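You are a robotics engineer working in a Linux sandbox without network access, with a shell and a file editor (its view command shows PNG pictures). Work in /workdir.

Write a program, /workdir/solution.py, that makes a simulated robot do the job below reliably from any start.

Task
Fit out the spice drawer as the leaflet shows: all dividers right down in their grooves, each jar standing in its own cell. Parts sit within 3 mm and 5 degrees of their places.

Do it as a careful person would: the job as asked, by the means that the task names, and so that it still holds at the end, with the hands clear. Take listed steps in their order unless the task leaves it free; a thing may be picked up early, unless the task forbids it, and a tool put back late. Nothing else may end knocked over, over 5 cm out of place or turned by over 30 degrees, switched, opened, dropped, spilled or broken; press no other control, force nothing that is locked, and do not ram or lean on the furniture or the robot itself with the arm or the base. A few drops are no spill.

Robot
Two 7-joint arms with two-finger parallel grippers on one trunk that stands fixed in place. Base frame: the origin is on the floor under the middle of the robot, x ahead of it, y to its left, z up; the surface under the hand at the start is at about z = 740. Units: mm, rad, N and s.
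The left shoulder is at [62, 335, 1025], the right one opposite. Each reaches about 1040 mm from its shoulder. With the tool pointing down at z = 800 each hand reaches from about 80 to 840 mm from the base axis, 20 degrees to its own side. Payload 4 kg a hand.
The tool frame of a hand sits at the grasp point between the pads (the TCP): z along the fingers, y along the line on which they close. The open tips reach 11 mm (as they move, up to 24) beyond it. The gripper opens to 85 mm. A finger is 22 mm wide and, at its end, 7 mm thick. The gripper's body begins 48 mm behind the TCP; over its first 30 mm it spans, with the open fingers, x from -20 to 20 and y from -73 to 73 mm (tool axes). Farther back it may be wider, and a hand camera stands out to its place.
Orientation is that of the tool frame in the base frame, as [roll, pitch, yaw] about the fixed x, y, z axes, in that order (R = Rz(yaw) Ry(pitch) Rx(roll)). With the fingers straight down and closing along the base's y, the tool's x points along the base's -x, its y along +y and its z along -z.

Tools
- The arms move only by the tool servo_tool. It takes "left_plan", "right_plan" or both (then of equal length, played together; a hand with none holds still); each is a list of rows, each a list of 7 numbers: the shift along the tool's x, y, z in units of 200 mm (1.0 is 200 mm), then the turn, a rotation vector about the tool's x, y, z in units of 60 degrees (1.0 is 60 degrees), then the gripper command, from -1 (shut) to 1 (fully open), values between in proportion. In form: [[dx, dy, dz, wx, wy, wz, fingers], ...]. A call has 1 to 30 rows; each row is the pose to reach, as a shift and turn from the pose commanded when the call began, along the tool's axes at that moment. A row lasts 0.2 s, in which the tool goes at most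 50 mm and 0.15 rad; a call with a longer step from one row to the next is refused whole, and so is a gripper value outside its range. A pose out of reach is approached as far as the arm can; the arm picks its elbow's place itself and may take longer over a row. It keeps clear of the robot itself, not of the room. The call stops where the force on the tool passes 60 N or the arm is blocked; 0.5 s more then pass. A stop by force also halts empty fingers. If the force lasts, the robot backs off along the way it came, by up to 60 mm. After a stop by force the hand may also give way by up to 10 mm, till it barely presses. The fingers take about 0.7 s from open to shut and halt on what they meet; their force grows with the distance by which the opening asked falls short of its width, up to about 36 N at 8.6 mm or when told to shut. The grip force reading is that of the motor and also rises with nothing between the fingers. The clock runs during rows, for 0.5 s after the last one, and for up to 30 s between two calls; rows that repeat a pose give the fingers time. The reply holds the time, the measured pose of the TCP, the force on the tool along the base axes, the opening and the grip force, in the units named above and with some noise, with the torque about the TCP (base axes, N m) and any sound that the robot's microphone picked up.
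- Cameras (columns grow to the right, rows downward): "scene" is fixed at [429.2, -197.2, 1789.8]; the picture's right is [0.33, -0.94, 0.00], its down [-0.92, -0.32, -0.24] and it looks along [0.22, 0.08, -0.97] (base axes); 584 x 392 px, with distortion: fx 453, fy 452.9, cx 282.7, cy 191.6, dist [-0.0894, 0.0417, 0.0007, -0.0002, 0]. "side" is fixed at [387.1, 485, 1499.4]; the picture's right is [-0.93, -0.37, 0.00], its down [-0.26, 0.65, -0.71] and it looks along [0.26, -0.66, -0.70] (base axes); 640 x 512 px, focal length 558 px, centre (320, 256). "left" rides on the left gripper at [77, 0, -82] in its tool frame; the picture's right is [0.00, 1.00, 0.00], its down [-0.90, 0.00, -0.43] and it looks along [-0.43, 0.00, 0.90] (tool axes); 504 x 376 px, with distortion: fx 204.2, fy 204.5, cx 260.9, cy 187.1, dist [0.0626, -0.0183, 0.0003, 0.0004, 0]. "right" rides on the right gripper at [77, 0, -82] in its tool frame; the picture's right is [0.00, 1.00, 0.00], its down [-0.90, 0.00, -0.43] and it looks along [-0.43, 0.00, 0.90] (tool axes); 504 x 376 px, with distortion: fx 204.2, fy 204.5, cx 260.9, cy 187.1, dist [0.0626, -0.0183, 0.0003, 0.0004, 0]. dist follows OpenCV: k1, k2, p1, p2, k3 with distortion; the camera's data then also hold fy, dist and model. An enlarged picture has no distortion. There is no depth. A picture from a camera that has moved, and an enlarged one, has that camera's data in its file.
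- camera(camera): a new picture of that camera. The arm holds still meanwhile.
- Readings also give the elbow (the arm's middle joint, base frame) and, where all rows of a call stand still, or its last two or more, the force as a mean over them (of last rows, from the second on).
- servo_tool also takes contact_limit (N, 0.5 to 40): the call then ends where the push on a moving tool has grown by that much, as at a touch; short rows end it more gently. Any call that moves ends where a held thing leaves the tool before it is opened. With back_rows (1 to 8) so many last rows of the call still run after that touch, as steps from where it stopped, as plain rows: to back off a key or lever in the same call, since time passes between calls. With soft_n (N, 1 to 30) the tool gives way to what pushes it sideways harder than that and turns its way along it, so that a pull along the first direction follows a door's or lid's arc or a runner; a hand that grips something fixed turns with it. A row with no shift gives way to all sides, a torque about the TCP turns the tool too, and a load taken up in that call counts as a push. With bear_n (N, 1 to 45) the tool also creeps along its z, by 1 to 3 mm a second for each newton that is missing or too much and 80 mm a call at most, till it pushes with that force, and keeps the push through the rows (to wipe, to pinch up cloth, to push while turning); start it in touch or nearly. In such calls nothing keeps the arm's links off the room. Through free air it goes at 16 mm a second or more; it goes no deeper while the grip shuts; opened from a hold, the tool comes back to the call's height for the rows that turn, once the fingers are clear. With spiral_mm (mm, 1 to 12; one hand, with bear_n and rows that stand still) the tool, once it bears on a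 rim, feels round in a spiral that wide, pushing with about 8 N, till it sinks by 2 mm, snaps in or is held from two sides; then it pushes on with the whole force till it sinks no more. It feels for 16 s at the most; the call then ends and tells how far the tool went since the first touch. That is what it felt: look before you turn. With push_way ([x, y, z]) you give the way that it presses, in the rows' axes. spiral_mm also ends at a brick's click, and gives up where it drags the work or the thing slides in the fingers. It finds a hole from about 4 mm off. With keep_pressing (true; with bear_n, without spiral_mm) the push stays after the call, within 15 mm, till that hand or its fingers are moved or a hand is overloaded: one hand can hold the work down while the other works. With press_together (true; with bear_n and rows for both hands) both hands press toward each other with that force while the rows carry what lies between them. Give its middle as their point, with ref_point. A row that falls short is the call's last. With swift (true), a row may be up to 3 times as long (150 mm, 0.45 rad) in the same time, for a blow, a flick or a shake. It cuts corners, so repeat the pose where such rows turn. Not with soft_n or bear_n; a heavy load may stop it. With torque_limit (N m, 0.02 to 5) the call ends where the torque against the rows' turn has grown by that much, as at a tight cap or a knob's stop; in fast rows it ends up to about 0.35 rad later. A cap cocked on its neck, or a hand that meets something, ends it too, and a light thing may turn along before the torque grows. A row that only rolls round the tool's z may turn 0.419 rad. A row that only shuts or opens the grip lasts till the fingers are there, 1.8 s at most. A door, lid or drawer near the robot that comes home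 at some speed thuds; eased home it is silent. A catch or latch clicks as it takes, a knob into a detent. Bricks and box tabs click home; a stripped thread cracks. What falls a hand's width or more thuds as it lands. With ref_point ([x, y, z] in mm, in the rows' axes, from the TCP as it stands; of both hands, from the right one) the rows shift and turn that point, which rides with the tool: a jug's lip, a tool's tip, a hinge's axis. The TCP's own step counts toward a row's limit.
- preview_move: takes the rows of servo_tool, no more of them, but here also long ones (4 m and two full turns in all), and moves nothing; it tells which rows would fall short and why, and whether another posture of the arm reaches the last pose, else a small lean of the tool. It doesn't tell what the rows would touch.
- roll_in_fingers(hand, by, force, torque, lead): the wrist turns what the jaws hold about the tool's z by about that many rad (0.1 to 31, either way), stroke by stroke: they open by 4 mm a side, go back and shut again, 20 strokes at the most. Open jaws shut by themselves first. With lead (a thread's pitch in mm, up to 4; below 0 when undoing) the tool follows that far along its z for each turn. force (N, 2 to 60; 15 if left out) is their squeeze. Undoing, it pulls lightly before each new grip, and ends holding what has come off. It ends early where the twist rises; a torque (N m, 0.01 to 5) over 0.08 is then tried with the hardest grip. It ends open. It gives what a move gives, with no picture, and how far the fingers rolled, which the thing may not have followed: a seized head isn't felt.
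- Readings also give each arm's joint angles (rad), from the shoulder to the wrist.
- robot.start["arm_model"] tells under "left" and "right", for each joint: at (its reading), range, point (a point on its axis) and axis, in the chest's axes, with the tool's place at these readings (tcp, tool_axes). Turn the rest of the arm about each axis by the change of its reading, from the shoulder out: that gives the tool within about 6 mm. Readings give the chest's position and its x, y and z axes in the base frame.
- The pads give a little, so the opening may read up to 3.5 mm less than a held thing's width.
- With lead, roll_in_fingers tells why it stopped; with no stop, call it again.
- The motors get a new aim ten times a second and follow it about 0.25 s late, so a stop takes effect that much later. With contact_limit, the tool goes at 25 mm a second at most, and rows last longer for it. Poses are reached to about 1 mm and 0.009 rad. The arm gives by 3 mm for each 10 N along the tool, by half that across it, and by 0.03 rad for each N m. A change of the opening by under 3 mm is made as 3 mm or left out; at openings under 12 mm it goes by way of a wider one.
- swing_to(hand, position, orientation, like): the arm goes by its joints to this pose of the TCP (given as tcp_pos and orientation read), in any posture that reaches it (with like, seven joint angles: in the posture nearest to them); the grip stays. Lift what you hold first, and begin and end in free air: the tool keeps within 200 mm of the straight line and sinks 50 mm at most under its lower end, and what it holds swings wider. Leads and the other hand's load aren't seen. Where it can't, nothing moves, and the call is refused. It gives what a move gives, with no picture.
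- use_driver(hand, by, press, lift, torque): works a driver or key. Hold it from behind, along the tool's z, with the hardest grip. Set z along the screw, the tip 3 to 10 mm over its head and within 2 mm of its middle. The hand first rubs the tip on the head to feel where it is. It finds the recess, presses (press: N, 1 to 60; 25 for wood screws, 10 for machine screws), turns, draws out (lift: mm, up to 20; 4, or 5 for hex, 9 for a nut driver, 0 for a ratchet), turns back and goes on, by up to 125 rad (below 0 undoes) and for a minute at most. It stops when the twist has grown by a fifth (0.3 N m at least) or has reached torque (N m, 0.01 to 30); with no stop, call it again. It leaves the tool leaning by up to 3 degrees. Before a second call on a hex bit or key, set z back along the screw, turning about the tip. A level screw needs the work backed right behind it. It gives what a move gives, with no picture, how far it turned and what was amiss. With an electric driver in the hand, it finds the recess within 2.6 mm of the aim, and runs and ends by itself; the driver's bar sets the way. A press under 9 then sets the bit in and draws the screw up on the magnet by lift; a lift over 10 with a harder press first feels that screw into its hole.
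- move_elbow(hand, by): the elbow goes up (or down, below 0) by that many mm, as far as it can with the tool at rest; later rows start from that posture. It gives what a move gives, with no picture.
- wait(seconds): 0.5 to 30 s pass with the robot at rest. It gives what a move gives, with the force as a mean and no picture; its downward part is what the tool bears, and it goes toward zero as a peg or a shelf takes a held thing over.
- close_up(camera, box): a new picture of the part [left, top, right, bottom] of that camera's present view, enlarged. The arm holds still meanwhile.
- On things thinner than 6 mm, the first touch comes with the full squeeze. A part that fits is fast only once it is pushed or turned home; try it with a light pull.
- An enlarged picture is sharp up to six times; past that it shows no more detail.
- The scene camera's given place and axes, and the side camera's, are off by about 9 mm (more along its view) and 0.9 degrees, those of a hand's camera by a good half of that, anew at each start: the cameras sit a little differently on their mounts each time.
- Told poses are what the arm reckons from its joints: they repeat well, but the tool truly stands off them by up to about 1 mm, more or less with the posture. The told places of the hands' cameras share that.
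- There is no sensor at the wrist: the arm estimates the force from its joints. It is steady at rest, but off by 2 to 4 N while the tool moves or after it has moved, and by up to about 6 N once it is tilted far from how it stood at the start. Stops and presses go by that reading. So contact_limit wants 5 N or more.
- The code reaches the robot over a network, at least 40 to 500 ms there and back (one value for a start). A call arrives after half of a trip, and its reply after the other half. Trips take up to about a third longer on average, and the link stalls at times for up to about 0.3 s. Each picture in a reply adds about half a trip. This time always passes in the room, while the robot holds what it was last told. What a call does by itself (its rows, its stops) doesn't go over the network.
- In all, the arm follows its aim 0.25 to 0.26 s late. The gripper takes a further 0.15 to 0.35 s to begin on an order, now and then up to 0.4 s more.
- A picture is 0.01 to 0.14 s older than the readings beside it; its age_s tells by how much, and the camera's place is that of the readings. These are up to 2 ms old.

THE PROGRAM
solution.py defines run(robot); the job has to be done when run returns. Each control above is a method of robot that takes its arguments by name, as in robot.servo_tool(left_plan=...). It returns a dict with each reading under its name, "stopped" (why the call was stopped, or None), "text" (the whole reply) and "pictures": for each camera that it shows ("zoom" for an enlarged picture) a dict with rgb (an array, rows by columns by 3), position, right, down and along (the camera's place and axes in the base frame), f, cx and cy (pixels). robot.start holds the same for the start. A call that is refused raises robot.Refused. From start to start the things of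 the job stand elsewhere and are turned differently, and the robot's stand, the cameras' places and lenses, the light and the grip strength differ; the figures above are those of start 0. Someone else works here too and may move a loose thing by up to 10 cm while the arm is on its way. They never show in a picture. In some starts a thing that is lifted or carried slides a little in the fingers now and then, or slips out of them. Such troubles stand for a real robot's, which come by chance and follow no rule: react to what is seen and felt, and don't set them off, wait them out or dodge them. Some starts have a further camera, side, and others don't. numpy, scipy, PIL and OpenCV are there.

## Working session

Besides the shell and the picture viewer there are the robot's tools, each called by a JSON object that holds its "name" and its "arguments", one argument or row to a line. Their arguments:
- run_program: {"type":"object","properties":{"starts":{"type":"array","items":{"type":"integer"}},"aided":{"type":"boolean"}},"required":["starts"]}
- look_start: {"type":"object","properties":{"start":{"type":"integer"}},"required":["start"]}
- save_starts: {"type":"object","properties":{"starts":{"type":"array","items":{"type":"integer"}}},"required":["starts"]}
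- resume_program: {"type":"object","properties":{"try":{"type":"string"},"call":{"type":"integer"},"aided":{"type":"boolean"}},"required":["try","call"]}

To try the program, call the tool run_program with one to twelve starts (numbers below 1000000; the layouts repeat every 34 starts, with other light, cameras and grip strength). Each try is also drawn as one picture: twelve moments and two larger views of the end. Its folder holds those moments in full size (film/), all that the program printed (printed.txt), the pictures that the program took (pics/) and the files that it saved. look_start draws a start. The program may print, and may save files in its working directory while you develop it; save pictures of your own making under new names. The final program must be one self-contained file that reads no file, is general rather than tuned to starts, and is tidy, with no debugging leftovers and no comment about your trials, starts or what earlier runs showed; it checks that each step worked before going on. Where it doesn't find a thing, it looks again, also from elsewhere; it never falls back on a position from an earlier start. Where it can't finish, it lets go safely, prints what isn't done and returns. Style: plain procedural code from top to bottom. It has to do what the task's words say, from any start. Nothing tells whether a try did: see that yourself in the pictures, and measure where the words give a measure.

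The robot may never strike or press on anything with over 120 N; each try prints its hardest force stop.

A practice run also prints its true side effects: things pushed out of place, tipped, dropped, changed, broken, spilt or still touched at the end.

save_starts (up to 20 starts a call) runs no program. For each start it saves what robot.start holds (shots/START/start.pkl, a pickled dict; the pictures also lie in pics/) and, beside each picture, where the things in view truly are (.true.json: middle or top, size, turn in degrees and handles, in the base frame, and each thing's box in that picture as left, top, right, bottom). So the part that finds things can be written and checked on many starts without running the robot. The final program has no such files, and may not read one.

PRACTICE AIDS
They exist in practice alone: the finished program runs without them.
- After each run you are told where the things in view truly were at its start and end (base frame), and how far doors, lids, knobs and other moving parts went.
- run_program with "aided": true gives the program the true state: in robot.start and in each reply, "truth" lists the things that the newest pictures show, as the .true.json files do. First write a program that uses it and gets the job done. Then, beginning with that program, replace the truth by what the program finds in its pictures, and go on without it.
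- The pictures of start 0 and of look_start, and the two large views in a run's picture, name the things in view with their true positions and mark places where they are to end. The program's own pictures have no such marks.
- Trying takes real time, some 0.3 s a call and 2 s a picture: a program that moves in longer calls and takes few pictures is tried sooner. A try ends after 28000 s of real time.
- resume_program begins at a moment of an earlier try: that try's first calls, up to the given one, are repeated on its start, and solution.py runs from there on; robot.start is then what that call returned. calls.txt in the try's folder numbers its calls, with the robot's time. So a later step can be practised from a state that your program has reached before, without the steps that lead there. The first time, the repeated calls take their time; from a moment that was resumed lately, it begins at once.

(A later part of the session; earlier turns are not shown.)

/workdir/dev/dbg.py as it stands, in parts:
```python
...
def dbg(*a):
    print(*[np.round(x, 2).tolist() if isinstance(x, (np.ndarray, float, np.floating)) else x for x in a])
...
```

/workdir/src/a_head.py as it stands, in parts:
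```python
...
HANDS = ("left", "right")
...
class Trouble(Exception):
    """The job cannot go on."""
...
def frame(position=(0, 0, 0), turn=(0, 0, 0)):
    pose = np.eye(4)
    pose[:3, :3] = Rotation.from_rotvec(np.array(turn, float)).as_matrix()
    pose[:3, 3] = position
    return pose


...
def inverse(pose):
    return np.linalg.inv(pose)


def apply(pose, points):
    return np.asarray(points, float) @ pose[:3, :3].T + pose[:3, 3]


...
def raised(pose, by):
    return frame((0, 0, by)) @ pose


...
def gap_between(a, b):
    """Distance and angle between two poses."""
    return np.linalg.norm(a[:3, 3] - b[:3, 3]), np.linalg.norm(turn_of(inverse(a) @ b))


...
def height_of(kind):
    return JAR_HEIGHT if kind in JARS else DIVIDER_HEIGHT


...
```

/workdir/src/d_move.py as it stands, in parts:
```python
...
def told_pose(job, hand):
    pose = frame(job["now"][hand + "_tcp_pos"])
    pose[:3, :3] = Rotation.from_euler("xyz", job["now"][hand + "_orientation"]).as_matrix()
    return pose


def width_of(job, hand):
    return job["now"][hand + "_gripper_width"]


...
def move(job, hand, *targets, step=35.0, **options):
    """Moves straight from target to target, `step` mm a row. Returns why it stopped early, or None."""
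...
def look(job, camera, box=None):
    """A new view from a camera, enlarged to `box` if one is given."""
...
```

```bash
cd /workdir && ls -la . src dev runs && cat src/a_head.py
```

```text
.:
total 68
drwxr-xr-x  9 agent agent  4096 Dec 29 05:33 .
drwxr-xr-x 22 root  root   4096 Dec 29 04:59 ..
drwxr-xr-x  2 agent agent  4096 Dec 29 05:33 dev
drwxr-xr-x  2 agent agent  4096 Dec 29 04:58 pics
drwxr-xr-x  9 agent agent  4096 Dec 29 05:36 runs
drwxr-xr-x 36 agent agent  4096 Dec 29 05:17 shots
-rw-r--r--  1 agent agent 29158 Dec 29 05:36 solution.py
drwxr-xr-x  2 agent agent  4096 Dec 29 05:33 src
drwxr-xr-x  3 agent agent  4096 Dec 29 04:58 start0
drwxr-xr-x  2 agent agent  4096 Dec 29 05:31 tmp

dev:
total 36
drwxr-xr-x 2 agent agent 4096 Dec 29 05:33 .
drwxr-xr-x 9 agent agent 4096 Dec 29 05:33 ..
-rw-r--r-- 1 agent agent 7835 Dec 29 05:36 aided1.py
-rw-r--r-- 1 agent agent 3630 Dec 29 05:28 base0.py
-rw-r--r-- 1 agent agent 1405 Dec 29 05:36 dbg.py
-rw-r--r-- 1 agent agent  641 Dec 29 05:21 mont.py
-rw-r--r-- 1 agent agent  355 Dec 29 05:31 truth.py
-rw-r--r-- 1 agent agent 2632 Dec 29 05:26 v0.py

runs:
total 36
drwxr-xr-x 9 agent agent 4096 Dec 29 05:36 .
drwxr-xr-x 9 agent agent 4096 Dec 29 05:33 ..
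drwxr-xr-x 4 agent agent 4096 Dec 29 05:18 003_start1
drwxr-xr-x 3 agent agent 4096 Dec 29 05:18 004_start1
drwxr-xr-x 4 agent agent 4096 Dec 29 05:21 005_start20
drwxr-xr-x 4 agent agent 4096 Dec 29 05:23 006_start20
drwxr-xr-x 4 agent agent 4096 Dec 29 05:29 007_start20
drwxr-xr-x 4 agent agent 4096 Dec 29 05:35 008_start20
drwxr-xr-x 4 agent agent 4096 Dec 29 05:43 009_start20

src:
total 36
drwxr-xr-x 2 agent agent 4096 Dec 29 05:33 .
drwxr-xr-x 9 agent agent 4096 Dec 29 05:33 ..
-rw-r--r-- 1 agent agent 8988 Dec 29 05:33 a_head.py
-rw-r--r-- 1 agent agent 6216 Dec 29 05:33 b_see.py
-rw-r--r-- 1 agent agent 4714 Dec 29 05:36 d_move.py
"""Fits out the spice drawer: three long dividers, four short ones, then the four jars.

Poses are 4x4 matrices in the base frame (mm, rad). The drawer's frame lies on the mat under the
middle of its inside, x to the right as seen from its front, y to its back. The frame of a divider
or jar lies in the middle of its top, with x along the divider.
"""
import cv2
import numpy as np
from scipy.ndimage import gaussian_filter1d
from scipy.optimize import least_squares
from scipy.spatial.transform import Rotation

# The kit.
MAT_Z = 754.0
PITCH = 54.0
HALF_U, HALF_V, WALL, WALL_TOP, FLOOR = 132.0, 105.0, 12.0, 76.0, 12.0
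GROOVE, MOUTH = 6.8, 10.8
PANEL_HALF, PANEL_BACK, PANEL_FRONT, PANEL_TOP = 157.0, -117.0, -136.0, 92.0
LENGTH = {"long": 270.0, "short": 216.0}
THICK, DIVIDER_HEIGHT = 6.0, 56.0
JARS = ("chili", "mustard", "parsley", "pepper")
JAR_RADIUS, JAR_HEIGHT = 22.0, 90.0

# The robot.
HANDS = ("left", "right")
SHOULDER = {"left": np.array([62.0, 335.0, 1025.0]), "right": np.array([62.0, -335.0, 1025.0])}
WRIST_TO_TCP, WRIST_REACH = 309.5, 714.0
OPEN = 85.0
CLEAR_Z = MAT_Z + FLOOR + JAR_HEIGHT + 12  # whatever is carried passes above this height


class Trouble(Exception):
    """The job cannot go on."""


# ---------------------------------------------------------------- geometry

def frame(position=(0, 0, 0), turn=(0, 0, 0)):
    pose = np.eye(4)
    pose[:3, :3] = Rotation.from_rotvec(np.array(turn, float)).as_matrix()
    pose[:3, 3] = position
    return pose


def upright(x, y, z, yaw=0.0):
    return frame((x, y, z), (0, 0, yaw))


def nudge(six):
    return frame(six[:3], six[3:])


def inverse(pose):
    return np.linalg.inv(pose)


def apply(pose, points):
    return np.asarray(points, float) @ pose[:3, :3].T + pose[:3, 3]


def turn_of(pose):
    return Rotation.from_matrix(pose[:3, :3]).as_rotvec()


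def yaw_of(pose):
    return np.arctan2(pose[1, 0], pose[0, 0])


def wrap(angle, period=2 * np.pi):
    return (angle + period / 2) % period - period / 2


def raised(pose, by):
    return frame((0, 0, by)) @ pose


def at_height(pose, z):
    return raised(pose, z - pose[2, 3])


def gap_between(a, b):
    """Distance and angle between two poses."""
    return np.linalg.norm(a[:3, 3] - b[:3, 3]), np.linalg.norm(turn_of(inverse(a) @ b))


def hand_pose(position, heading, lean):
    """Fingers down, the camera on the side of `heading`, the wrist leaning away from that side."""
    return frame(position, (0, 0, heading)) @ frame(turn=(np.pi, 0, 0)) @ frame(turn=(0, lean, 0))


def lean_of(pose):
    return np.arctan2(pose[2, 0], -pose[2, 2])


# ---------------------------------------------------------------- shapes

def height_of(kind):
    return JAR_HEIGHT if kind in JARS else DIVIDER_HEIGHT


def places_of(kind):
    """Where the leaflet puts parts of this kind, in the drawer's frame."""
    top = FLOOR + height_of(kind)
    if kind == "long":
        return [upright(0, PITCH * k, top) for k in (1, 0, -1)]
    if kind == "short":
        return [upright(PITCH * k, 0, top, np.pi / 2) for k in (-1.5, -0.5, 0.5, 1.5)]
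    return [upright(PITCH * (JARS.index(kind) - 2), 1.5 * PITCH, top)]


def box(pose, low, high):
    return pose, np.array(low, float), np.array(high, float)


def drawer_boxes(pose):
    u, v = HALF_U + WALL, HALF_V + WALL
    return [box(pose, (HALF_U, -v, 0), (u, v, WALL_TOP)), box(pose, (-u, -v, 0), (-HALF_U, v, WALL_TOP)),
            box(pose, (-u, HALF_V, 0), (u, v, WALL_TOP)), box(pose, (-u, -v, 0), (u, -HALF_V, WALL_TOP)),
            box(pose, (-PANEL_HALF, PANEL_FRONT, 0), (PANEL_HALF, PANEL_BACK, PANEL_TOP))]


def part_box(kind, pose):
    x, y = (JAR_RADIUS, JAR_RADIUS) if kind in JARS else (LENGTH[kind] / 2, THICK / 2)
    return box(pose, (-x, -y, -height_of(kind)), (x, y, 0))


def tip_depth(opening):
    """How far the finger tips reach beyond the TCP."""
    return np.sqrt(57.15 ** 2 - (opening / 2 - 5.7) ** 2) - 32.8


def gripper_boxes(pose, opening):
    tip, y = tip_depth(opening), opening / 2
    boxes = [box(pose, (-21, -74, -130), (21, 74, -50)), box(pose, (-40, -40, -200), (40, 40, -80))]
    for side in (-1, 1):
        for x, inner, outer, back, front in ((12.5, y - 1, y + 14, tip - 40, tip + 2),
                                             (21, min(y - 3, 8), y + 42, -60, tip - 37)):
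            low, high = sorted((side * inner, side * outer))
            boxes.append(box(pose, (-x, low, back), (x, high, front)))
    return boxes


def gripper_points(opening):
    """Points on the outline of the gripper and its camera, in the tool frame."""
    tip, y = tip_depth(opening), opening / 2
    rings = [(11, y, tip), (11, y + 7, tip), (10, y + 13, tip - 7), (10, y + 13, tip - 17),
             (10, y + 13, tip - 27), (12, y + 15, tip - 37), (14, y + 23, tip - 41), (14, y + 30, tip - 45),
             (20, y + 10, tip - 45), (14, y * 0.6 + 46, -45), (14, 66, -62), (38, 38, -85)]
    points = [(a * x, b * y, z) for x, y, z in rings for a in (-1, 0, 1) for b in (-1, 1)]
    points += [(x, b * 18, -72) for x in (-60, 65, 98) for b in (-1, 1)]
    return np.array(points)


def clearance(points, parts, drawer=None):
    """Smallest distance from the points to the parts, given as (kind, pose), and to the drawer."""
    boxes = [part_box(kind, pose) for kind, pose in parts if kind not in JARS]
    boxes += [] if drawer is None else drawer_boxes(drawer)
    gaps = [np.full((1, 1), 99.0)]
    for pose, low, high in boxes:
        local = apply(inverse(pose), points)
        gaps.append(np.maximum(low - local, local - high))
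    for kind, pose in parts:
        if kind in JARS:
            local = points - pose[:3, 3]
            gaps.append(np.stack([np.hypot(local[:, 0], local[:, 1]) - JAR_RADIUS, local[:, 2]], 1))
    return min((np.linalg.norm(np.maximum(g, 0), axis=1) + np.minimum(g.max(1), 0)).min() for g in gaps)


def line(start, end, bright=(0, 0, 0), spacing=5.0):
    """Samples of a straight edge: rows of point, direction and the way to the brighter side."""
    start, end = np.array(start, float), np.array(end, float)
    length = np.linalg.norm(end - start)
    count = max(1, round(length / spacing))
    return [(start + (end - start) * (k + 0.5) / count, (end - start) / length, bright) for k in range(count)]


def moved_edges(pose, edges):
    edges = edges @ pose[:3, :3].T
    edges[:, 0] += pose[:3, 3]
    return edges


def divider_edges(kind, lit=True):
    """The outline of a divider's top; `lit` where that is brighter than what lies around it."""
    half, rows = LENGTH[kind] / 2, []
    ends = [-half, half]
    if kind == "long":
        ends += [PITCH * k + side * MOUTH / 2 for k in (-1.5, -0.5, 0.5, 1.5) for side in (-1, 1)]
    ends = sorted(ends)
    for start, end in zip(ends[::2], ends[1::2]):
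        for side, x in ((-1, start), (1, end)):
            rows += line((start + 2, side * THICK / 2, 0), (end - 2, side * THICK / 2, 0), (0, -side * lit, 0), 3)
            rows += line((x, -1, 0), (x, 1, 0), (-side * lit, 0, 0), 0.5)
    return np.array(rows, float)


def jar_edges():
    """The rim of a jar's cap."""
    angles = np.linspace(0, 2 * np.pi, 72, endpoint=False)
    return np.array([((JAR_RADIUS * np.cos(a), JAR_RADIUS * np.sin(a), 0), (-np.sin(a), np.cos(a), 0), (0, 0, 0))
                     for a in angles])


def drawer_edges(fitted):
    """Rims, front panel and empty grooves of the drawer, and the dividers that are fitted in it."""
    rows, taken = [], [place[:2, 3] for kind, place in fitted if kind not in JARS]
    for across, along, half, cells in ((0, 1, HALF_U, 4), (1, 0, HALF_V, 5)):
        out, side_way, up = np.eye(3)[[across, along, 2]]
        for side in (-1, 1):
            face, end = side * half * out, (cells * PITCH / 2 - 4) * side_way
            if across == 0 or side == 1:
                rim = face + side * WALL * out + WALL_TOP * up
                rows += line(rim - end, rim + end, -side * out)
            for k in np.arange(cells) - (cells - 1) / 2:
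                middle = face + k * PITCH * side_way + WALL_TOP * up
                rows += line(middle - 19 * side_way, middle + 19 * side_way, side * out)
            for k in np.arange(cells - 1) - (cells - 2) / 2:
                empty = all(np.linalg.norm(k * PITCH * side_way[:2] - xy) > 1 or cells == 5 and k == 0
                            for xy in taken)
                for flank in (-1, 1) if empty else ():
                    foot = face + (k * PITCH + flank * GROOVE / 2) * side_way
                    rows += line(foot + 25 * up, foot + (WALL_TOP - 7) * up, flank * side_way)
    rows += line((-140, PANEL_BACK, PANEL_TOP), (140, PANEL_BACK, PANEL_TOP), (0, -1, 0), 10)
    rows += line((-140, PANEL_FRONT, PANEL_TOP), (140, PANEL_FRONT, PANEL_TOP), spacing=10)
    edges = [np.array(rows, float)]
    edges += [moved_edges(place, divider_edges(kind, kind == "long")[::5]) for kind, place in fitted
              if kind not in JARS]
    return np.concatenate(edges)
```

```bash
cd /workdir && cat src/b_see.py src/d_move.py
```

```text
# ---------------------------------------------------------------- pictures

def make_view(picture, mount=np.eye(4), hand=()):
    """A picture with its camera's pose as told and as corrected; `hand` holds the boxes that hide things."""
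    left, _, right = np.linalg.svd(np.array([picture["right"], picture["down"], picture["along"]]).T)
    told = frame(picture["position"])
    told[:3, :3] = left @ right
    return {"told": told, "pose": told @ mount, "image": picture["rgb"].astype(np.float32), "hand": list(hand),
            "f": np.array([picture["f"], picture.get("fy", picture["f"])]), "dist": picture.get("dist"),
            "centre": np.array([picture["cx"], picture["cy"]]) - 0.5}


def project(view, points):
    """Pixels of base-frame points; those that are not in front of the camera land far outside."""
    local = (points - view["pose"][:3, 3]) @ view["pose"][:3, :3]
    ray = local[..., :2] / np.maximum(local[..., 2:], 1e-3)
    if view["dist"] is not None:
        k1, k2, p1, p2, _ = view["dist"]
        x, y = np.clip(ray[..., 0], -1.6, 1.6), np.clip(ray[..., 1], -1.6, 1.6)
        r2 = x * x + y * y
        ray = ray * (1 + k1 * r2 + k2 * r2 * r2)[..., None]
        ray += np.stack([2 * p1 * x * y + p2 * (r2 + 2 * x * x), p1 * (r2 + 2 * y * y) + 2 * p2 * x * y], -1)
    return np.where(local[..., 2:] > 10, np.clip(ray * view["f"] + view["centre"], -9999, 9999), -9999)


def colours_at(view, pixels):
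    flat = pixels.reshape(len(pixels), -1, 2).astype(np.float32)
    colours = cv2.remap(view["image"], flat, None, cv2.INTER_LINEAR, borderMode=cv2.BORDER_REPLICATE)
    return colours.reshape(*pixels.shape[:-1], 3)


def in_sight(view, points, boxes=()):
    """Which points lie inside the picture with neither the hand nor one of the boxes before them."""
    pixels = project(view, points)
    seen = (pixels > 3).all(1) & (pixels < np.array(view["image"].shape[1::-1]) - 4).all(1)
    for pose, low, high in [*boxes, *view["hand"]]:
        to_box = inverse(pose)
        start = apply(to_box, points)
        way = apply(to_box, view["pose"][:3, 3]) - start + 1e-9
        first, second = (low + 0.3 - start) / way, (high - 0.3 - start) / way
        enter, leave = np.minimum(first, second).max(1), np.maximum(first, second).min(1)
        seen &= (leave <= np.maximum(enter, 0)) | (enter >= 1)
    return seen


def match_edges(view, pose, edges, boxes, reach):
    """Looks up to `reach` pixels across each visible edge sample for a step in colour.

    Returns the samples' points, the steps' pixels, the search directions, and which steps were found.
    """
    edges = edges[in_sight(view, apply(pose, edges[:, 0]), boxes)]
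    if not len(edges):
        return np.zeros((0, 3)), np.zeros((0, 2)), np.zeros((0, 2)), np.zeros(0, bool)
    point, direction, bright = moved_edges(pose, edges).transpose(1, 0, 2)
    pixel = project(view, point)
    along = project(view, point + direction) - pixel
    along /= np.linalg.norm(along, axis=1, keepdims=True) + 1e-9
    across = np.stack([-along[:, 1], along[:, 0]], 1)
    steps = np.arange(-reach - 2, reach + 2.01, 0.25)
    grid = (pixel[:, None, None] + steps[:, None, None] * across[:, None, None]
            + np.arange(-1.5, 2)[:, None] * along[:, None, None])
    slope = 4 * gaussian_filter1d(colours_at(view, grid).mean(2), 2.5, axis=1, order=1)
    sign = np.sign(((project(view, point + bright) - pixel) * across).sum(1))[:, None]
    strength = np.where(sign == 0, np.linalg.norm(slope, axis=2), np.maximum(sign * slope.sum(2), 0) / 1.7)
    peak = (strength >= np.roll(strength, 1, 1)) & (strength > np.roll(strength, -1, 1)) & (np.abs(steps) <= reach)
    merit = peak * (strength > 2) * np.sqrt(strength) * np.exp(-(steps / reach) ** 2)
    best, row = np.clip(merit.argmax(1), 1, len(steps) - 2), np.arange(len(edges))
    before, top, after = (strength[row, best + k] for k in (-1, 0, 1))
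    shift = steps[best] + 0.125 * (before - after) / np.minimum(before - 2 * top + after, -1e-6)
    return edges[:, 0], pixel + np.clip(shift, -reach, reach)[:, None] * across, across, merit.max(1) > 0


def edge_misses(view, pose, matches):
    points, pixels, across, found = matches
    return ((project(view, apply(pose, points[found])) - pixels[found]) * across[found]).sum(1)


def fit_pose(view, guess, edges, boxes_at, slack, reaches=(6, 4, 3, 2, 2)):
    """Moves a model from `guess` onto the picture's edges; `slack` is how far each of its six freedoms may be off.

    Returns the pose, the share of the visible edge samples that then agree, and the matches.
    """
    slack, change = np.array(slack, float), np.zeros(6)
    for reach in reaches:
        pose = guess @ nudge(change * slack)
        matches = match_edges(view, pose, edges, boxes_at(pose), reach)
        if matches[3].sum() < 12:
            return guess, 0.0, matches
        change = least_squares(lambda x: np.r_[edge_misses(view, guess @ nudge(x * slack), matches), 0.5 * x],
                               change, loss="soft_l1" if reach > 3 else "cauchy", f_scale=0.5, max_nfev=15).x
    pose = guess @ nudge(change * slack)
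    return pose, (np.abs(edge_misses(view, pose, matches)) < 0.9).sum() / len(matches[3]), matches


def fit_drawer(view, guess, fitted, slack=(15, 15, 1.5, 0.004, 0.004, 0.1), reaches=(6, 4, 3, 2, 2)):
    def boxes_at(pose):
        return drawer_boxes(pose) + [part_box(kind, pose @ place) for kind, place in fitted]
    return fit_pose(view, guess, drawer_edges(fitted), boxes_at, slack, reaches)


def solve_mount(views, matches, drawer):
    """The camera's offset on its mount, and the drawer's pose, that suit all views of the drawer together."""
    slack = np.array([6, 6, 6, 0.012, 0.012, 0.012, 50, 50, 1.0, 0.002, 0.002, 0.3])

    def misses(x):
        mount, pose = nudge((x * slack)[:6]), drawer @ nudge((x * slack)[6:])
        return np.concatenate([edge_misses({**view, "pose": view["told"] @ mount}, pose, found)
                               for view, found in zip(views, matches)] + [3 * x])

    x = least_squares(misses, np.zeros(12), loss="soft_l1", f_scale=1.0).x
    return nudge((x * slack)[:6]), drawer @ nudge((x * slack)[6:]), np.percentile(np.abs(misses(x)), 85)


# ---------------------------------------------------------------- moving

def told_pose(job, hand):
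    pose = frame(job["now"][hand + "_tcp_pos"])
    pose[:3, :3] = Rotation.from_euler("xyz", job["now"][hand + "_orientation"]).as_matrix()
    return pose


def width_of(job, hand):
    return job["now"][hand + "_gripper_width"]


def play(job, hand, poses, **options):
    """One call of servo_tool through these poses. Returns why it stopped, or None."""
    rows = []
    for pose in poses:
        step = inverse(job["aim"][hand]) @ pose
        row = [*step[:3, 3] / 200, *turn_of(step) / (np.pi / 3), 2 * job["jaws"][hand] / OPEN - 1]
        rows.append([float(value) for value in row])
    job["now"] = job["robot"].servo_tool(**{hand + "_plan": rows}, **options)
    distance, angle = gap_between(told_pose(job, hand), poses[-1])
    astray = job["now"]["stopped"] or distance > 6 or angle > 0.05
    job["aim"][hand] = told_pose(job, hand) if astray else poses[-1]
    dbg_move(job, hand, poses, options)  #DBG
    return job["now"]["stopped"] or ("fell short" if astray else None)


def move(job, hand, *targets, step=35.0, **options):
    """Moves straight from target to target, `step` mm a row. Returns why it stopped early, or None."""
    poses = [job["aim"][hand]]
    for target in targets:
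        start = poses[-1]
        distance, angle = gap_between(start, target)
        turn, count = turn_of(inverse(start) @ target), int(max(distance / step, angle / 0.12)) + 1
        for share in np.arange(1, count + 1) / count:
            poses.append(frame(share * (target[:3, 3] - start[:3, 3])) @ start @ frame(turn=share * turn))
    for first in range(1, len(poses), 24):
        stopped = play(job, hand, poses[first:first + 24], **options)
        if stopped:
            return stopped
    return None


def set_jaws(job, hand, opening):
    job["jaws"][hand] = opening
    play(job, hand, [job["aim"][hand]] * 4)


def settle(job, hand, target):
    """Goes to a pose close by, in free air, and takes out what the arm misses it by."""
    for _ in range(4):
        stopped = move(job, hand, target, step=10)
        distance, angle = gap_between(told_pose(job, hand), target)
        if stopped or distance < 0.6 and angle < 0.004:
            break
        job["aim"][hand] = told_pose(job, hand)
    return stopped


def wrist_distance(hand, pose):
    return np.linalg.norm(pose[:3, 3] - WRIST_TO_TCP * pose[:3, 2] - SHOULDER[hand])


def within_reach(hand, pose):
    """The pose, drawn level toward the shoulder as far as the arm needs."""
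    for _ in range(100):
        if wrist_distance(hand, pose) <= WRIST_REACH:
            break
        way = (SHOULDER[hand] - pose[:3, 3] + WRIST_TO_TCP * pose[:3, 2]) * (1, 1, 0)
        pose = frame(4 * way / np.linalg.norm(way)) @ pose
    return pose


def travel(job, hand, target, hanging=25.0):
    """Goes up, over and down to the target, with what hangs below the TCP clear of the kit.

    The heading never passes the robot's own side, where the last wrist joint has its stop.
    """
    start = job["aim"][hand]
    if gap_between(start, target)[0] < 20 and gap_between(start, target)[1] < 0.2:
        return move(job, hand, target)
    first, last = yaw_of(start), yaw_of(target)
    if abs(first) > 2.4:
        wound = np.sign(job["now"][hand + "_joint angles"][6]) * (-1 if hand == "left" else 1)
        first = wound * np.pi + wrap(first - np.pi)
    low, high = (np.maximum(pose[:3, 3], (-np.inf, -np.inf, CLEAR_Z + hanging)) for pose in (start, target))
    path = [within_reach(hand, hand_pose(low + share * (high - low), first + share * (last - first),
                                         lean_of(start) + share * (lean_of(target) - lean_of(start))))
            for share in np.linspace(0, 1, 5)]
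    return move(job, hand, *path, target)


def park(job, hand):
    """Takes a hand out to its own side, out of the other's way and of the scene camera's view."""
    side = 1 if hand == "left" else -1
    target = hand_pose((400, side * 620, 1050), side * 0.3, 0.1)
    if gap_between(job["aim"][hand], target)[0] > 20:
        job["jaws"][hand] = OPEN
        travel(job, hand, target)


def look(job, camera, box=None):
    """A new view from a camera, enlarged to `box` if one is given."""
    robot = job["robot"]
    reply = robot.camera(camera=camera) if box is None else robot.close_up(camera=camera, box=box)
    picture = reply["pictures"][camera if box is None else "zoom"]
    dbg_pic(job, camera, picture, reply)  #DBG
    if camera not in HANDS:
        return make_view(picture)
    return make_view(picture, job["mount"][camera], gripper_boxes(told_pose(job, camera), width_of(job, camera)))
```

```bash
cd /workdir && cat dev/dbg.py dev/aided1.py dev/mont.py dev/truth.py; tail -c 5000 runs/009_start20/printed.txt | sed 's/   */ /g'
```

```text
import pickle, json
LOG = []
def dbg(*a):
    print(*[np.round(x, 2).tolist() if isinstance(x, (np.ndarray, float, np.floating)) else x for x in a])
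def six(p):
    return np.r_[p[:3, 3], np.degrees(turn_of(p))]
def dbg_move(job, hand, poses, options):
    r = job["now"]; p = told_pose(job, hand); e = inverse(poses[-1]) @ p
    extra = {k: v for k, v in r.items() if k not in job["robot"].start and "joints allow" not in k and "mean force" not in k and k not in ("pictures", "truth")}
    dbg("   mv", hand[0], r["time"], np.round(p[:3, 3], 1), "h/l", np.round(np.degrees([yaw_of(p), lean_of(p)]), 1), "err", np.round(p[:3, 3] - poses[-1][:3, 3], 1), np.round(turn_of(e) * 1000).astype(int), "F", r[hand + "_contact_force"], "w", r[hand + "_gripper_width"], options or "", (r["stopped"] or "")[:70], str(extra or "")[:300])
    if "truth" in r: job["truth"] = r["truth"]
def dbg_pic(job, camera, picture, reply):
    if "truth" in reply: job["truth"] = reply["truth"]
    LOG.append(dict(camera=camera, pic=picture, time=job["now"]["time"], tag=job.get("tag"), truth=reply.get("truth"), mount=job["mount"].get(camera), tool={h: told_pose(job, h) for h in HANDS}, width={h: width_of(job, h) for h in HANDS}, drawer=job.get("drawer"), fitted=list(job["fitted"]), held=job.get("held")))
    print("   pic", len(LOG) - 1, camera, job.get("tag"))
def dbg_dump():
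    pickle.dump(LOG, open("log.pkl", "wb"))

def true_things(job, name):
    return [t for t in job["truth"] if t["name"].startswith(name)]
def true_drawer(job):
    t = [t for t in job["truth"] if t["name"] == "spice drawer"][0]
    return upright(*t["centre"][:2], MAT_Z, np.radians(t["yaw"])) @ frame((0, 20, 0))
def true_parts(job, kind):
    out = []
    for t in true_things(job, kind):
        p = upright(*t["centre"][:2], t["foot_top_z"][1], np.radians(t["yaw"]))
        if t["tilt"]: dbg("TILTED", t)
        if np.abs(apply(inverse(job["drawer"]), p[:3, 3])[:2]).max() > 120 or t["foot_top_z"][0] < 758: out.append(p)
    return out

def viewing_pose(hand, point, heading, lean, distance):
    pose = hand_pose((0, 0, 0), heading, lean)
    eye = apply(pose, np.array([77, 0, -82.0]) + distance * np.array([-0.3, 0, 0.954]))
    return within_reach(hand, frame(point - eye) @ pose)

def calibrate(job, hand):
    side = 1 if hand == "left" else -1
    views, matches = [], []
    job["tag"] = "calib"
    for heading, lean, distance in ((0, 25, 260), (side * 80, 5, 190), (-side * 10, 0, 190), (-side * 100, 15, 200), (-side * 60, 40, 200)):
        travel(job, hand, viewing_pose(hand, apply(job["drawer"], (0, 0, WALL_TOP)), np.radians(heading), np.radians(lean), distance))
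        view = look(job, hand)
        best = None
        for dx, dy in ((0, 0), (5, 5), (-5, 5), (5, -5), (-5, -5)):
            got = fit_drawer(view, job["drawer"] @ frame((dx, dy, 0)), [], (15, 15, 6, 0.012, 0.012, 0.1), (8, 6, 4, 3, 2, 2))
            if best is None or got[1] > best[1]: best = got
        dbg("calib view", six(inverse(job["drawer"]) @ best[0]), best[1])
        views.append(view); matches.append(best[2])
    job["mount"][hand], job["drawer"], miss = solve_mount(views, matches, job["drawer"])
    dbg("mount", six(job["mount"][hand]), six(job["drawer"]), miss)

def grip_on(kind, offset, lean):
    sink = 15.0 if kind in LENGTH else 19.0
    pose = hand_pose((offset, 0, -sink), 0, lean)
    return pose @ frame((0, 0, -tip_depth(6 if kind in LENGTH else 44))) @ frame((0,0,0)) if False else frame((sink * np.tan(lean) / 2, 0, 0)) @ pose @ frame((0, 0, -tip_depth(6 if kind in LENGTH else 44)))

def plan(job, kind, part, place):
    best = None
    turns = (0, np.pi) if kind in LENGTH else np.radians([0, 20, -20, 35, -35, 180, 160, 200, 145, 215])
    froms = (0, np.pi) if kind in LENGTH else np.radians(np.arange(-60, 61, 15)) - yaw_of(part)
    for hand in HANDS:
        for lean in np.radians(np.arange(20, 41, 5)):
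            grip = grip_on(kind, 27 if kind == "short" else 0, lean)
            for a in froms:
                pick = part @ upright(0, 0, 0, a) @ grip
                if abs(yaw_of(pick)) > 1.95 or wrist_distance(hand, raised(pick, 40)) > WRIST_REACH: continue
                for b in turns:
                    goal = place @ upright(0, 0, 0, b)
                    put = job["drawer"] @ goal @ grip
                    if abs(yaw_of(put)) > 1.95 or wrist_distance(hand, raised(put, 75)) > WRIST_REACH: continue
                    cost = np.degrees(lean) + 0.02 * (wrist_distance(hand, put) + wrist_distance(hand, pick)) + (0 if kind in LENGTH else 10 * abs(yaw_of(pick)) + 10 * abs(np.sin(b)))
                    if best is None or cost < best[0]: best = cost, hand, grip, a, goal
    return best

def fit_in(job, kind, place):
    job["tag"] = "scene"
    look(job, "scene")
    parts = true_parts(job, kind)
    plans = [(plan(job, kind, p, place), p) for p in parts]
    plans = [q for q in plans if q[0]]
    if not plans: dbg("no plan", kind); return
    (cost, hand, grip, a, goal), part = min(plans, key=lambda q: q[0][0])
    part = part @ upright(0, 0, 0, a)
    dbg("==", kind, hand, cost, six(part))
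    park(job, "left" if hand == "right" else "right")
    job["jaws"][hand] = OPEN
    travel(job, hand, within_reach(hand, raised(part @ grip, 100)))
    job["tag"] = "rack " + kind
    view = look(job, hand)
    near = min(true_parts(job, kind), key=lambda p: gap_between(p, part)[0])
    if gap_between(near, part)[0] > 3:
        dbg("MOVED", six(near)); return fit_in(job, kind, place)
    edges = divider_edges(kind) if kind in LENGTH else jar_edges()
    seen, share, _ = fit_pose(view, part, edges, lambda p: [], (5, 5, 0.3, 0.001, 0.001, 0.03), (4, 3, 2, 2))
    dbg("part", six(inverse(part) @ seen), share)
    part = upright(*seen[:2, 3], part[2, 3], yaw_of(seen))
    job["jaws"][hand] = 20 if kind in LENGTH else 62
    move(job, hand, raised(part @ grip, 40))
    view = look(job, hand)
    near = min(true_parts(job, kind), key=lambda p: gap_between(p, part)[0])
    if gap_between(near, part)[0] > 3:
        dbg("MOVED LATE", six(near)); return fit_in(job, kind, place)
    move(job, hand, part @ grip, step=10, contact_limit=10)
    set_jaws(job, hand, 0)
    held = inverse(told_pose(job, hand)) @ part
    held = inverse(grip) @ frame((inverse(inverse(grip)) @ held)[:3, 3] * (1, 0, 1))
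    job["held"] = kind, held
    job["tag"] = "gripped " + kind
    look(job, hand)
    if move(job, hand, raised(part @ grip, 30), step=10): raise Trouble("lift")
    hanging = height_of(kind) + 10
    entry = WALL_TOP - FLOOR
    if travel(job, hand, raised(job["drawer"] @ goal @ inverse(held), entry + (22 if kind == "short" else 12)), hanging): raise Trouble("carry")
    for k in range(2):
        job["tag"] = "held " + kind
        view = look(job, hand)
        tool = told_pose(job, hand)
        if k == 0: look(job, hand, [135, 0, 387, 188])
        edges = divider_edges(kind, False) if kind in LENGTH else jar_edges()
        seen, share, _ = fit_pose(view, tool @ held, edges, lambda p: [], (3, 1, 3, 0.002, 0.03, 0.01), (5, 4, 3, 2, 2))
        dbg("held", six(inverse(tool @ held) @ seen), share, [t for t in true_things(job, kind) if t["centre"][2] > 830])
        view["hand"].append(part_box(kind, seen))
        drawer, share, _ = fit_drawer(view, job["drawer"], job["fitted"])
        dbg("drawer", six(inverse(job["drawer"]) @ drawer), share, six(inverse(true_drawer(job)) @ drawer)[[0, 1, 5]])
        job["drawer"] = upright(*drawer[:2, 3], MAT_Z, yaw_of(drawer))
        seat = job["drawer"] @ goal @ inverse(held)
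        settle(job, hand, raised(seat, entry + 4))
    stopped = move(job, hand, raised(job["aim"][hand], -entry - 4 - 6), step=5, contact_limit=14)
    dbg("INSERT", kind, (told_pose(job, hand) - seat)[:3, 3], stopped)
    job["tag"] = "in " + kind
    look(job, hand)
    set_jaws(job, hand, 18 if kind in LENGTH else 52)
    job["held"] = None
    move(job, hand, raised(job["aim"][hand], 45), step=15)
    job["jaws"][hand] = OPEN
    move(job, hand, within_reach(hand, raised(job["aim"][hand], 60)))
    job["fitted"].append((kind, place))
    job["tag"] = "after " + kind
    look(job, hand)
    for t in true_things(job, kind):
        if t["foot_top_z"][0] > 758: dbg("  truly", apply(inverse(job["drawer"]), t["centre"]), t["tilt"])

def run(robot):
    job = {"robot": robot, "now": robot.start, "jaws": dict.fromkeys(HANDS, OPEN), "mount": dict.fromkeys(HANDS, np.eye(4)), "fitted": [], "truth": robot.start["truth"]}
    job["aim"] = {hand: told_pose(job, hand) for hand in HANDS}
    try:
        for hand in HANDS: park(job, hand)
        job["tag"] = "scene"; look(job, "scene")
        job["drawer"] = true_drawer(job)
        for hand in HANDS[::-1]:
            calibrate(job, hand)
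            if hand == "right": park(job, hand)
        for kind in ("long", "short") + JARS:
            for place in places_of(kind):
                fit_in(job, kind, place)
        for hand in HANDS: park(job, hand)
        job["tag"] = "scene"; look(job, "scene")
    except Trouble as e:
        print("TROUBLE", e)
        robot.wait(seconds=2); look(job, "scene"); print([t for t in job["truth"] if t["tilt"]])
    finally:
        dbg_dump(); print(" "*3000)
import cv2,sys,numpy as np
def mont(ims,cols,out,size=None):
    if size: ims=[cv2.resize(i,size,interpolation=cv2.INTER_AREA) for i in ims]
    h=max(i.shape[0] for i in ims); w=max(i.shape[1] for i in ims)
    ims=[cv2.copyMakeBorder(i,0,h-i.shape[0],0,w-i.shape[1],0) for i in ims]
    while len(ims)%cols: ims.append(ims[0]*0)
    cv2.imwrite(out,np.vstack([np.hstack(ims[i:i+cols]) for i in range(0,len(ims),cols)]))
if __name__=='__main__':
    ims=[]
    for f in sys.argv[2:]:
        i=cv2.imread(f); cv2.putText(i,f.split('/')[-1][:-4],(3,14),0,0.5,(0,255,255),1); ims.append(i)
    mont(ims,int(sys.argv[1]),'/workdir/tmp/a.png')
import json,glob,pickle,numpy as np
def things(s):
    th={}
    for f in glob.glob(f'/workdir/shots/{s}/pics/*.true.json'):
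        for t in json.load(open(f))['things']: th[(t['name'],tuple(t['centre']))]=t
    return list(th.values())
def drawer_xy(t):
    a=np.radians(t['yaw']); return np.array(t['centre'][:2])+20*np.array([-np.sin(a),np.cos(a)]),a
3.5 
 mv r 404.6 [740.3, -124.4, 924.5] h/l [91.5, 24.7] err [0.1, -0.3, -0.3] [1, -5, 2] F [-0.6, 1.8, -1.4] w 43.5 
 mv r 405.4 [739.9, -123.4, 923.8] h/l [91.6, 25.4] err [-0.3, 0.7, -1.0] [-2, 7, 0] F [-1.4, 1.0, -2.6] w 43.5 
 mv r 409.0 [740.1, -123.4, 856.2] h/l [91.8, 25.4] err [0.2, 0.0, 6.4] [-6, 0, -3] F [-1.8, 0.6, 6.4] w 43.5 {'contact_limit': 14} 
INSERT parsley [-0.08, 0.7, -0.59] fell short
 pic 99 right in parsley
 mv r 411.3 [740.0, -123.5, 856.4] h/l [91.9, 25.4] err [-0.1, -0.1, 0.2] [1, 0, -2] F [-1.6, 0.6, -0.1] w 52.5 
 mv r 412.7 [739.8, -123.6, 896.3] h/l [91.7, 25.1] err [-0.3, -0.2, -4.9] [7, -5, 1] F [-1.4, 3.4, -1.2] w 52.5 
 mv r 414.2 [736.4, -124.0, 955.6] h/l [91.7, 25.1] err [0.3, -0.1, -5.6] [7, -5, 1] F [-0.4, 1.9, -1.6] w 85.1 
 pic 100 right after parsley
 truly [-0.2, 80.97, 57.0] 0
 pic 101 scene scene
== pepper right 46.91 [509.0, 209.0, 844.0, 0.0, 0.0, 0.0]
 mv r 418.8 [504.8, 208.6, 941.3] h/l [0.2, 19.4] err [-0.1, -0.4, -4.4] [-6, -10, -3] F [-0.1, 1.7, -0.8] w 85.1 
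 pic 102 right rack pepper
part [0.57, -0.16, -0.12, 0.0, 0.0, 0.0] 0.72
 mv r 420.5 [505.0, 207.8, 881.7] h/l [0.2, 19.4] err [-0.5, -1.0, -4.0] [-6, -10, -3] F [-2.4, 1.5, -1.7] w 62.1 
 pic 103 right rack pepper
 mv r 422.8 [504.6, 208.0, 840.8] h/l [0.3, 19.4] err [-0.9, -0.8, -4.9] [-5, -10, -5] F [-1.1, -0.6, 0.4] w 62.1 {'contact_limit': 10} 
 mv r 424.8 [504.4, 208.1, 841.4] h/l [0.2, 19.7] err [-1.1, -0.7, -4.3] [-3, -5, -3] F [-1.5, 1.3, 0.9] w 44.2 
 pic 104 right gripped pepper
 mv r 426.4 [504.6, 208.6, 870.8] h/l [0.2, 19.8] err [-0.9, -0.2, -4.9] [-1, -4, -3] F [0.1, 0.6, -2.4] w 44.2 
 mv r 431.1 [742.2, -179.0, 923.1] h/l [91.6, 19.8] err [0.5, -0.7, -6.3] [7, -4, 0] F [-0.3, 2.1, -0.2] w 44.2 
TROUBLE carry
 pic 105 scene gripped pepper
[{'name': 'pepper jar', 'centre': [741.0, -176.0, 882.0], 'size': [44.0, 44.0, 90.0], 'yaw': -174.0, 'tilt': 2, 'foot_top_z': [836.0, 928.0]}]
 
```

```bash
cd /workdir && python3 - <<'E'
import re
s=open('src/d_move.py').read()
s=s.replace('''    distance, angle = gap_between(told_pose(job, hand), poses[-1])
    astray = job["now"]["stopped"] or distance > 6 or angle > 0.05
''','''    distance, angle = gap_between(told_pose(job, hand), poses[-1])
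    astray = job["now"]["stopped"] or distance > 20 or angle > 0.1 or "out of reach" in job["now"]["text"]
''')
open('src/d_move.py','w').write(s)
s=open('dev/dbg.py').read()
s=s.replace('''    if "truth" in r: job["truth"] = r["truth"]
''','''    if "truth" in r: job["truth"] = r["truth"]; dbg_track(job, hand)
''').replace('''    if "truth" in reply: job["truth"] = reply["truth"]
''','''    if "truth" in reply: job["truth"] = reply["truth"]; dbg_track(job, camera if camera in HANDS else None)
''')
s+='''
SEEN = {}
def dbg_track(job, hand):
    held = job.get("held")
    for t in job["truth"]:
        c = np.array(t["centre"], float)
        if held and t["name"].startswith(held[0]) and hand:
            want = (told_pose(job, hand) @ held[1] @ frame((0, 0, -height_of(held[0]) / 2)))
            if np.linalg.norm(want[:3, 3] - c) < 25:
                d = apply(inverse(want), c)
                if np.linalg.norm(d) > 2.2 or t["tilt"] > 1: dbg("   !INHAND", t["name"], np.round(d, 1), "tilt", t["tilt"])
                SEEN.setdefault(t["name"], []).append(c)
                continue
        old = SEEN.setdefault(t["name"], [])
        if not any(np.linalg.norm(o - c) < 2.5 for o in old):
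            if old and (("divider" not in t["name"]) or len(old) >= (3 if "long" in t["name"] else 4)): dbg("   !CHANGED", t["name"], t["centre"], "yaw", t["yaw"], "tilt", t["tilt"], "from", min(old, key=lambda o: np.linalg.norm(o - c)))
            old.append(c)
'''
open('dev/dbg.py','w').write(s)
s=open('dev/aided1.py').read()
s=s.replace('''        if k == 0: look(job, hand, [135, 0, 387, 188])
''','''        if width_of(job, hand) < 2: raise Trouble("lost")
''').replace('''    if move(job, hand, raised(part @ grip, 30), step=10): raise Trouble("lift")
''','''    if move(job, hand, raised(part @ grip, 30), step=10): raise Trouble("lift")
    if width_of(job, hand) < 2: raise Trouble("lost")
''').replace('''    job["tag"] = "in " + kind
''','''    if (told_pose(job, hand) - seat)[2, 3] > 12: raise Trouble("insert")
    job["tag"] = "in " + kind
''')
open('dev/aided1.py','w').write(s)
E
cat src/a_head.py src/b_see.py src/d_move.py dev/dbg.py dev/aided1.py > solution.py; python3 -c "import solution"; ls runs/009_start20; ls runs/009_start20/pics | head -20; python3 -c "
import json;print(json.load(open('shots/0/pics/000_scene.true.json')))" | head -c 2500
```

```text
calls.txt
film
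film.png
log.pkl
pics
printed.txt
solution.py
000_left.json
000_left.png
000_right.json
000_right.png
000_scene.json
000_scene.png
000_side.json
000_side.png
007_scene.json
007_scene.png
009_right.json
009_right.png
012_right.json
012_right.png
014_right.json
014_right.png
017_right.json
017_right.png
019_right.json
019_right.png
{'time_s': 0.0, 'things': [{'name': 'spice drawer', 'centre': [608.0, -152.0, 800.0], 'size': [314.0, 274.0, 92.0], 'yaw': -2.0, 'tilt': 0, 'foot_top_z': [754.0, 846.0], 'box': [209, 130, 366, 294]}, {'name': 'long divider', 'centre': [638.0, 37.0, 782.0], 'size': [270.0, 6.0, 56.0], 'yaw': 3.0, 'tilt': 0, 'foot_top_z': [754.0, 810.0], 'box': [199, 118, 241, 229]}, {'name': 'long divider', 'centre': [636.0, 80.0, 782.0], 'size': [270.0, 6.0, 56.0], 'yaw': 3.0, 'tilt': 0, 'foot_top_z': [754.0, 810.0], 'box': [181, 113, 226, 224]}, {'name': 'long divider', 'centre': [634.0, 123.0, 782.0], 'size': [270.0, 6.0, 56.0], 'yaw': 3.0, 'tilt': 0, 'foot_top_z': [754.0, 810.0], 'box': [163, 108, 209, 219]}, {'name': 'short divider', 'centre': [658.0, -363.0, 782.0], 'size': [216.0, 6.0, 56.0], 'yaw': 3.0, 'tilt': 0, 'foot_top_z': [754.0, 810.0], 'box': [376, 177, 400, 245]}, {'name': 'short divider', 'centre': [660.0, -406.0, 782.0], 'size': [216.0, 6.0, 56.0], 'yaw': 3.0, 'tilt': 0, 'foot_top_z': [754.0, 810.0], 'box': [395, 182, 418, 245]}, {'name': 'short divider', 'centre': [662.0, -449.0, 782.0], 'size': [216.0, 6.0, 56.0], 'yaw': 3.0, 'tilt': 0, 'foot_top_z': [754.0, 810.0], 'box': [415, 187, 436, 242]}, {'name': 'short divider', 'centre': [664.0, -492.0, 782.0], 'size': [216.0, 6.0, 56.0], 'yaw': 3.0, 'tilt': 0, 'foot_top_z': [754.0, 810.0], 'box': [434, 192, 455, 239]}, {'name': 'chili jar', 'centre': [745.0, 194.0, 799.0], 'size': [44.0, 44.0, 90.0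], 'yaw': -107.0, 'tilt': 0, 'foot_top_z': [754.0, 844.0], 'box': [163, 94, 189, 125]}, {'name': 'mustard jar', 'centre': [669.0, 190.0, 799.0], 'size': [44.0, 44.0, 90.0], 'yaw': -95.0, 'tilt': 0, 'foot_top_z': [754.0, 844.0], 'box': [151, 123, 179, 153]}, {'name': 'parsley jar', 'centre': [593.0, 187.0, 799.0], 'size': [44.0, 44.0, 90.0], 'yaw': -83.0, 'tilt': 0, 'foot_top_z': [754.0, 844.0], 'box': [139, 153, 168, 181]}, {'name': 'pepper jar', 'centre': [505.0, 165.0, 799.0], 'size': [44.0, 44.0, 90.0], 'yaw': 113.0, 'tilt': 0, 'foot_top_z': [754.0, 844.0], 'box': [132, 192, 162, 218]}, {'name': 'spice drawer kit board', 'centre': [648.0, -163.0, 754.0], 'size': [800.0, 330.0, 28.0], 'yaw': -87.0, 'tilt': 0, 'foot_top_z': [740.0, 768.0], 'box': [126, 93, 479, 315]}]}
```

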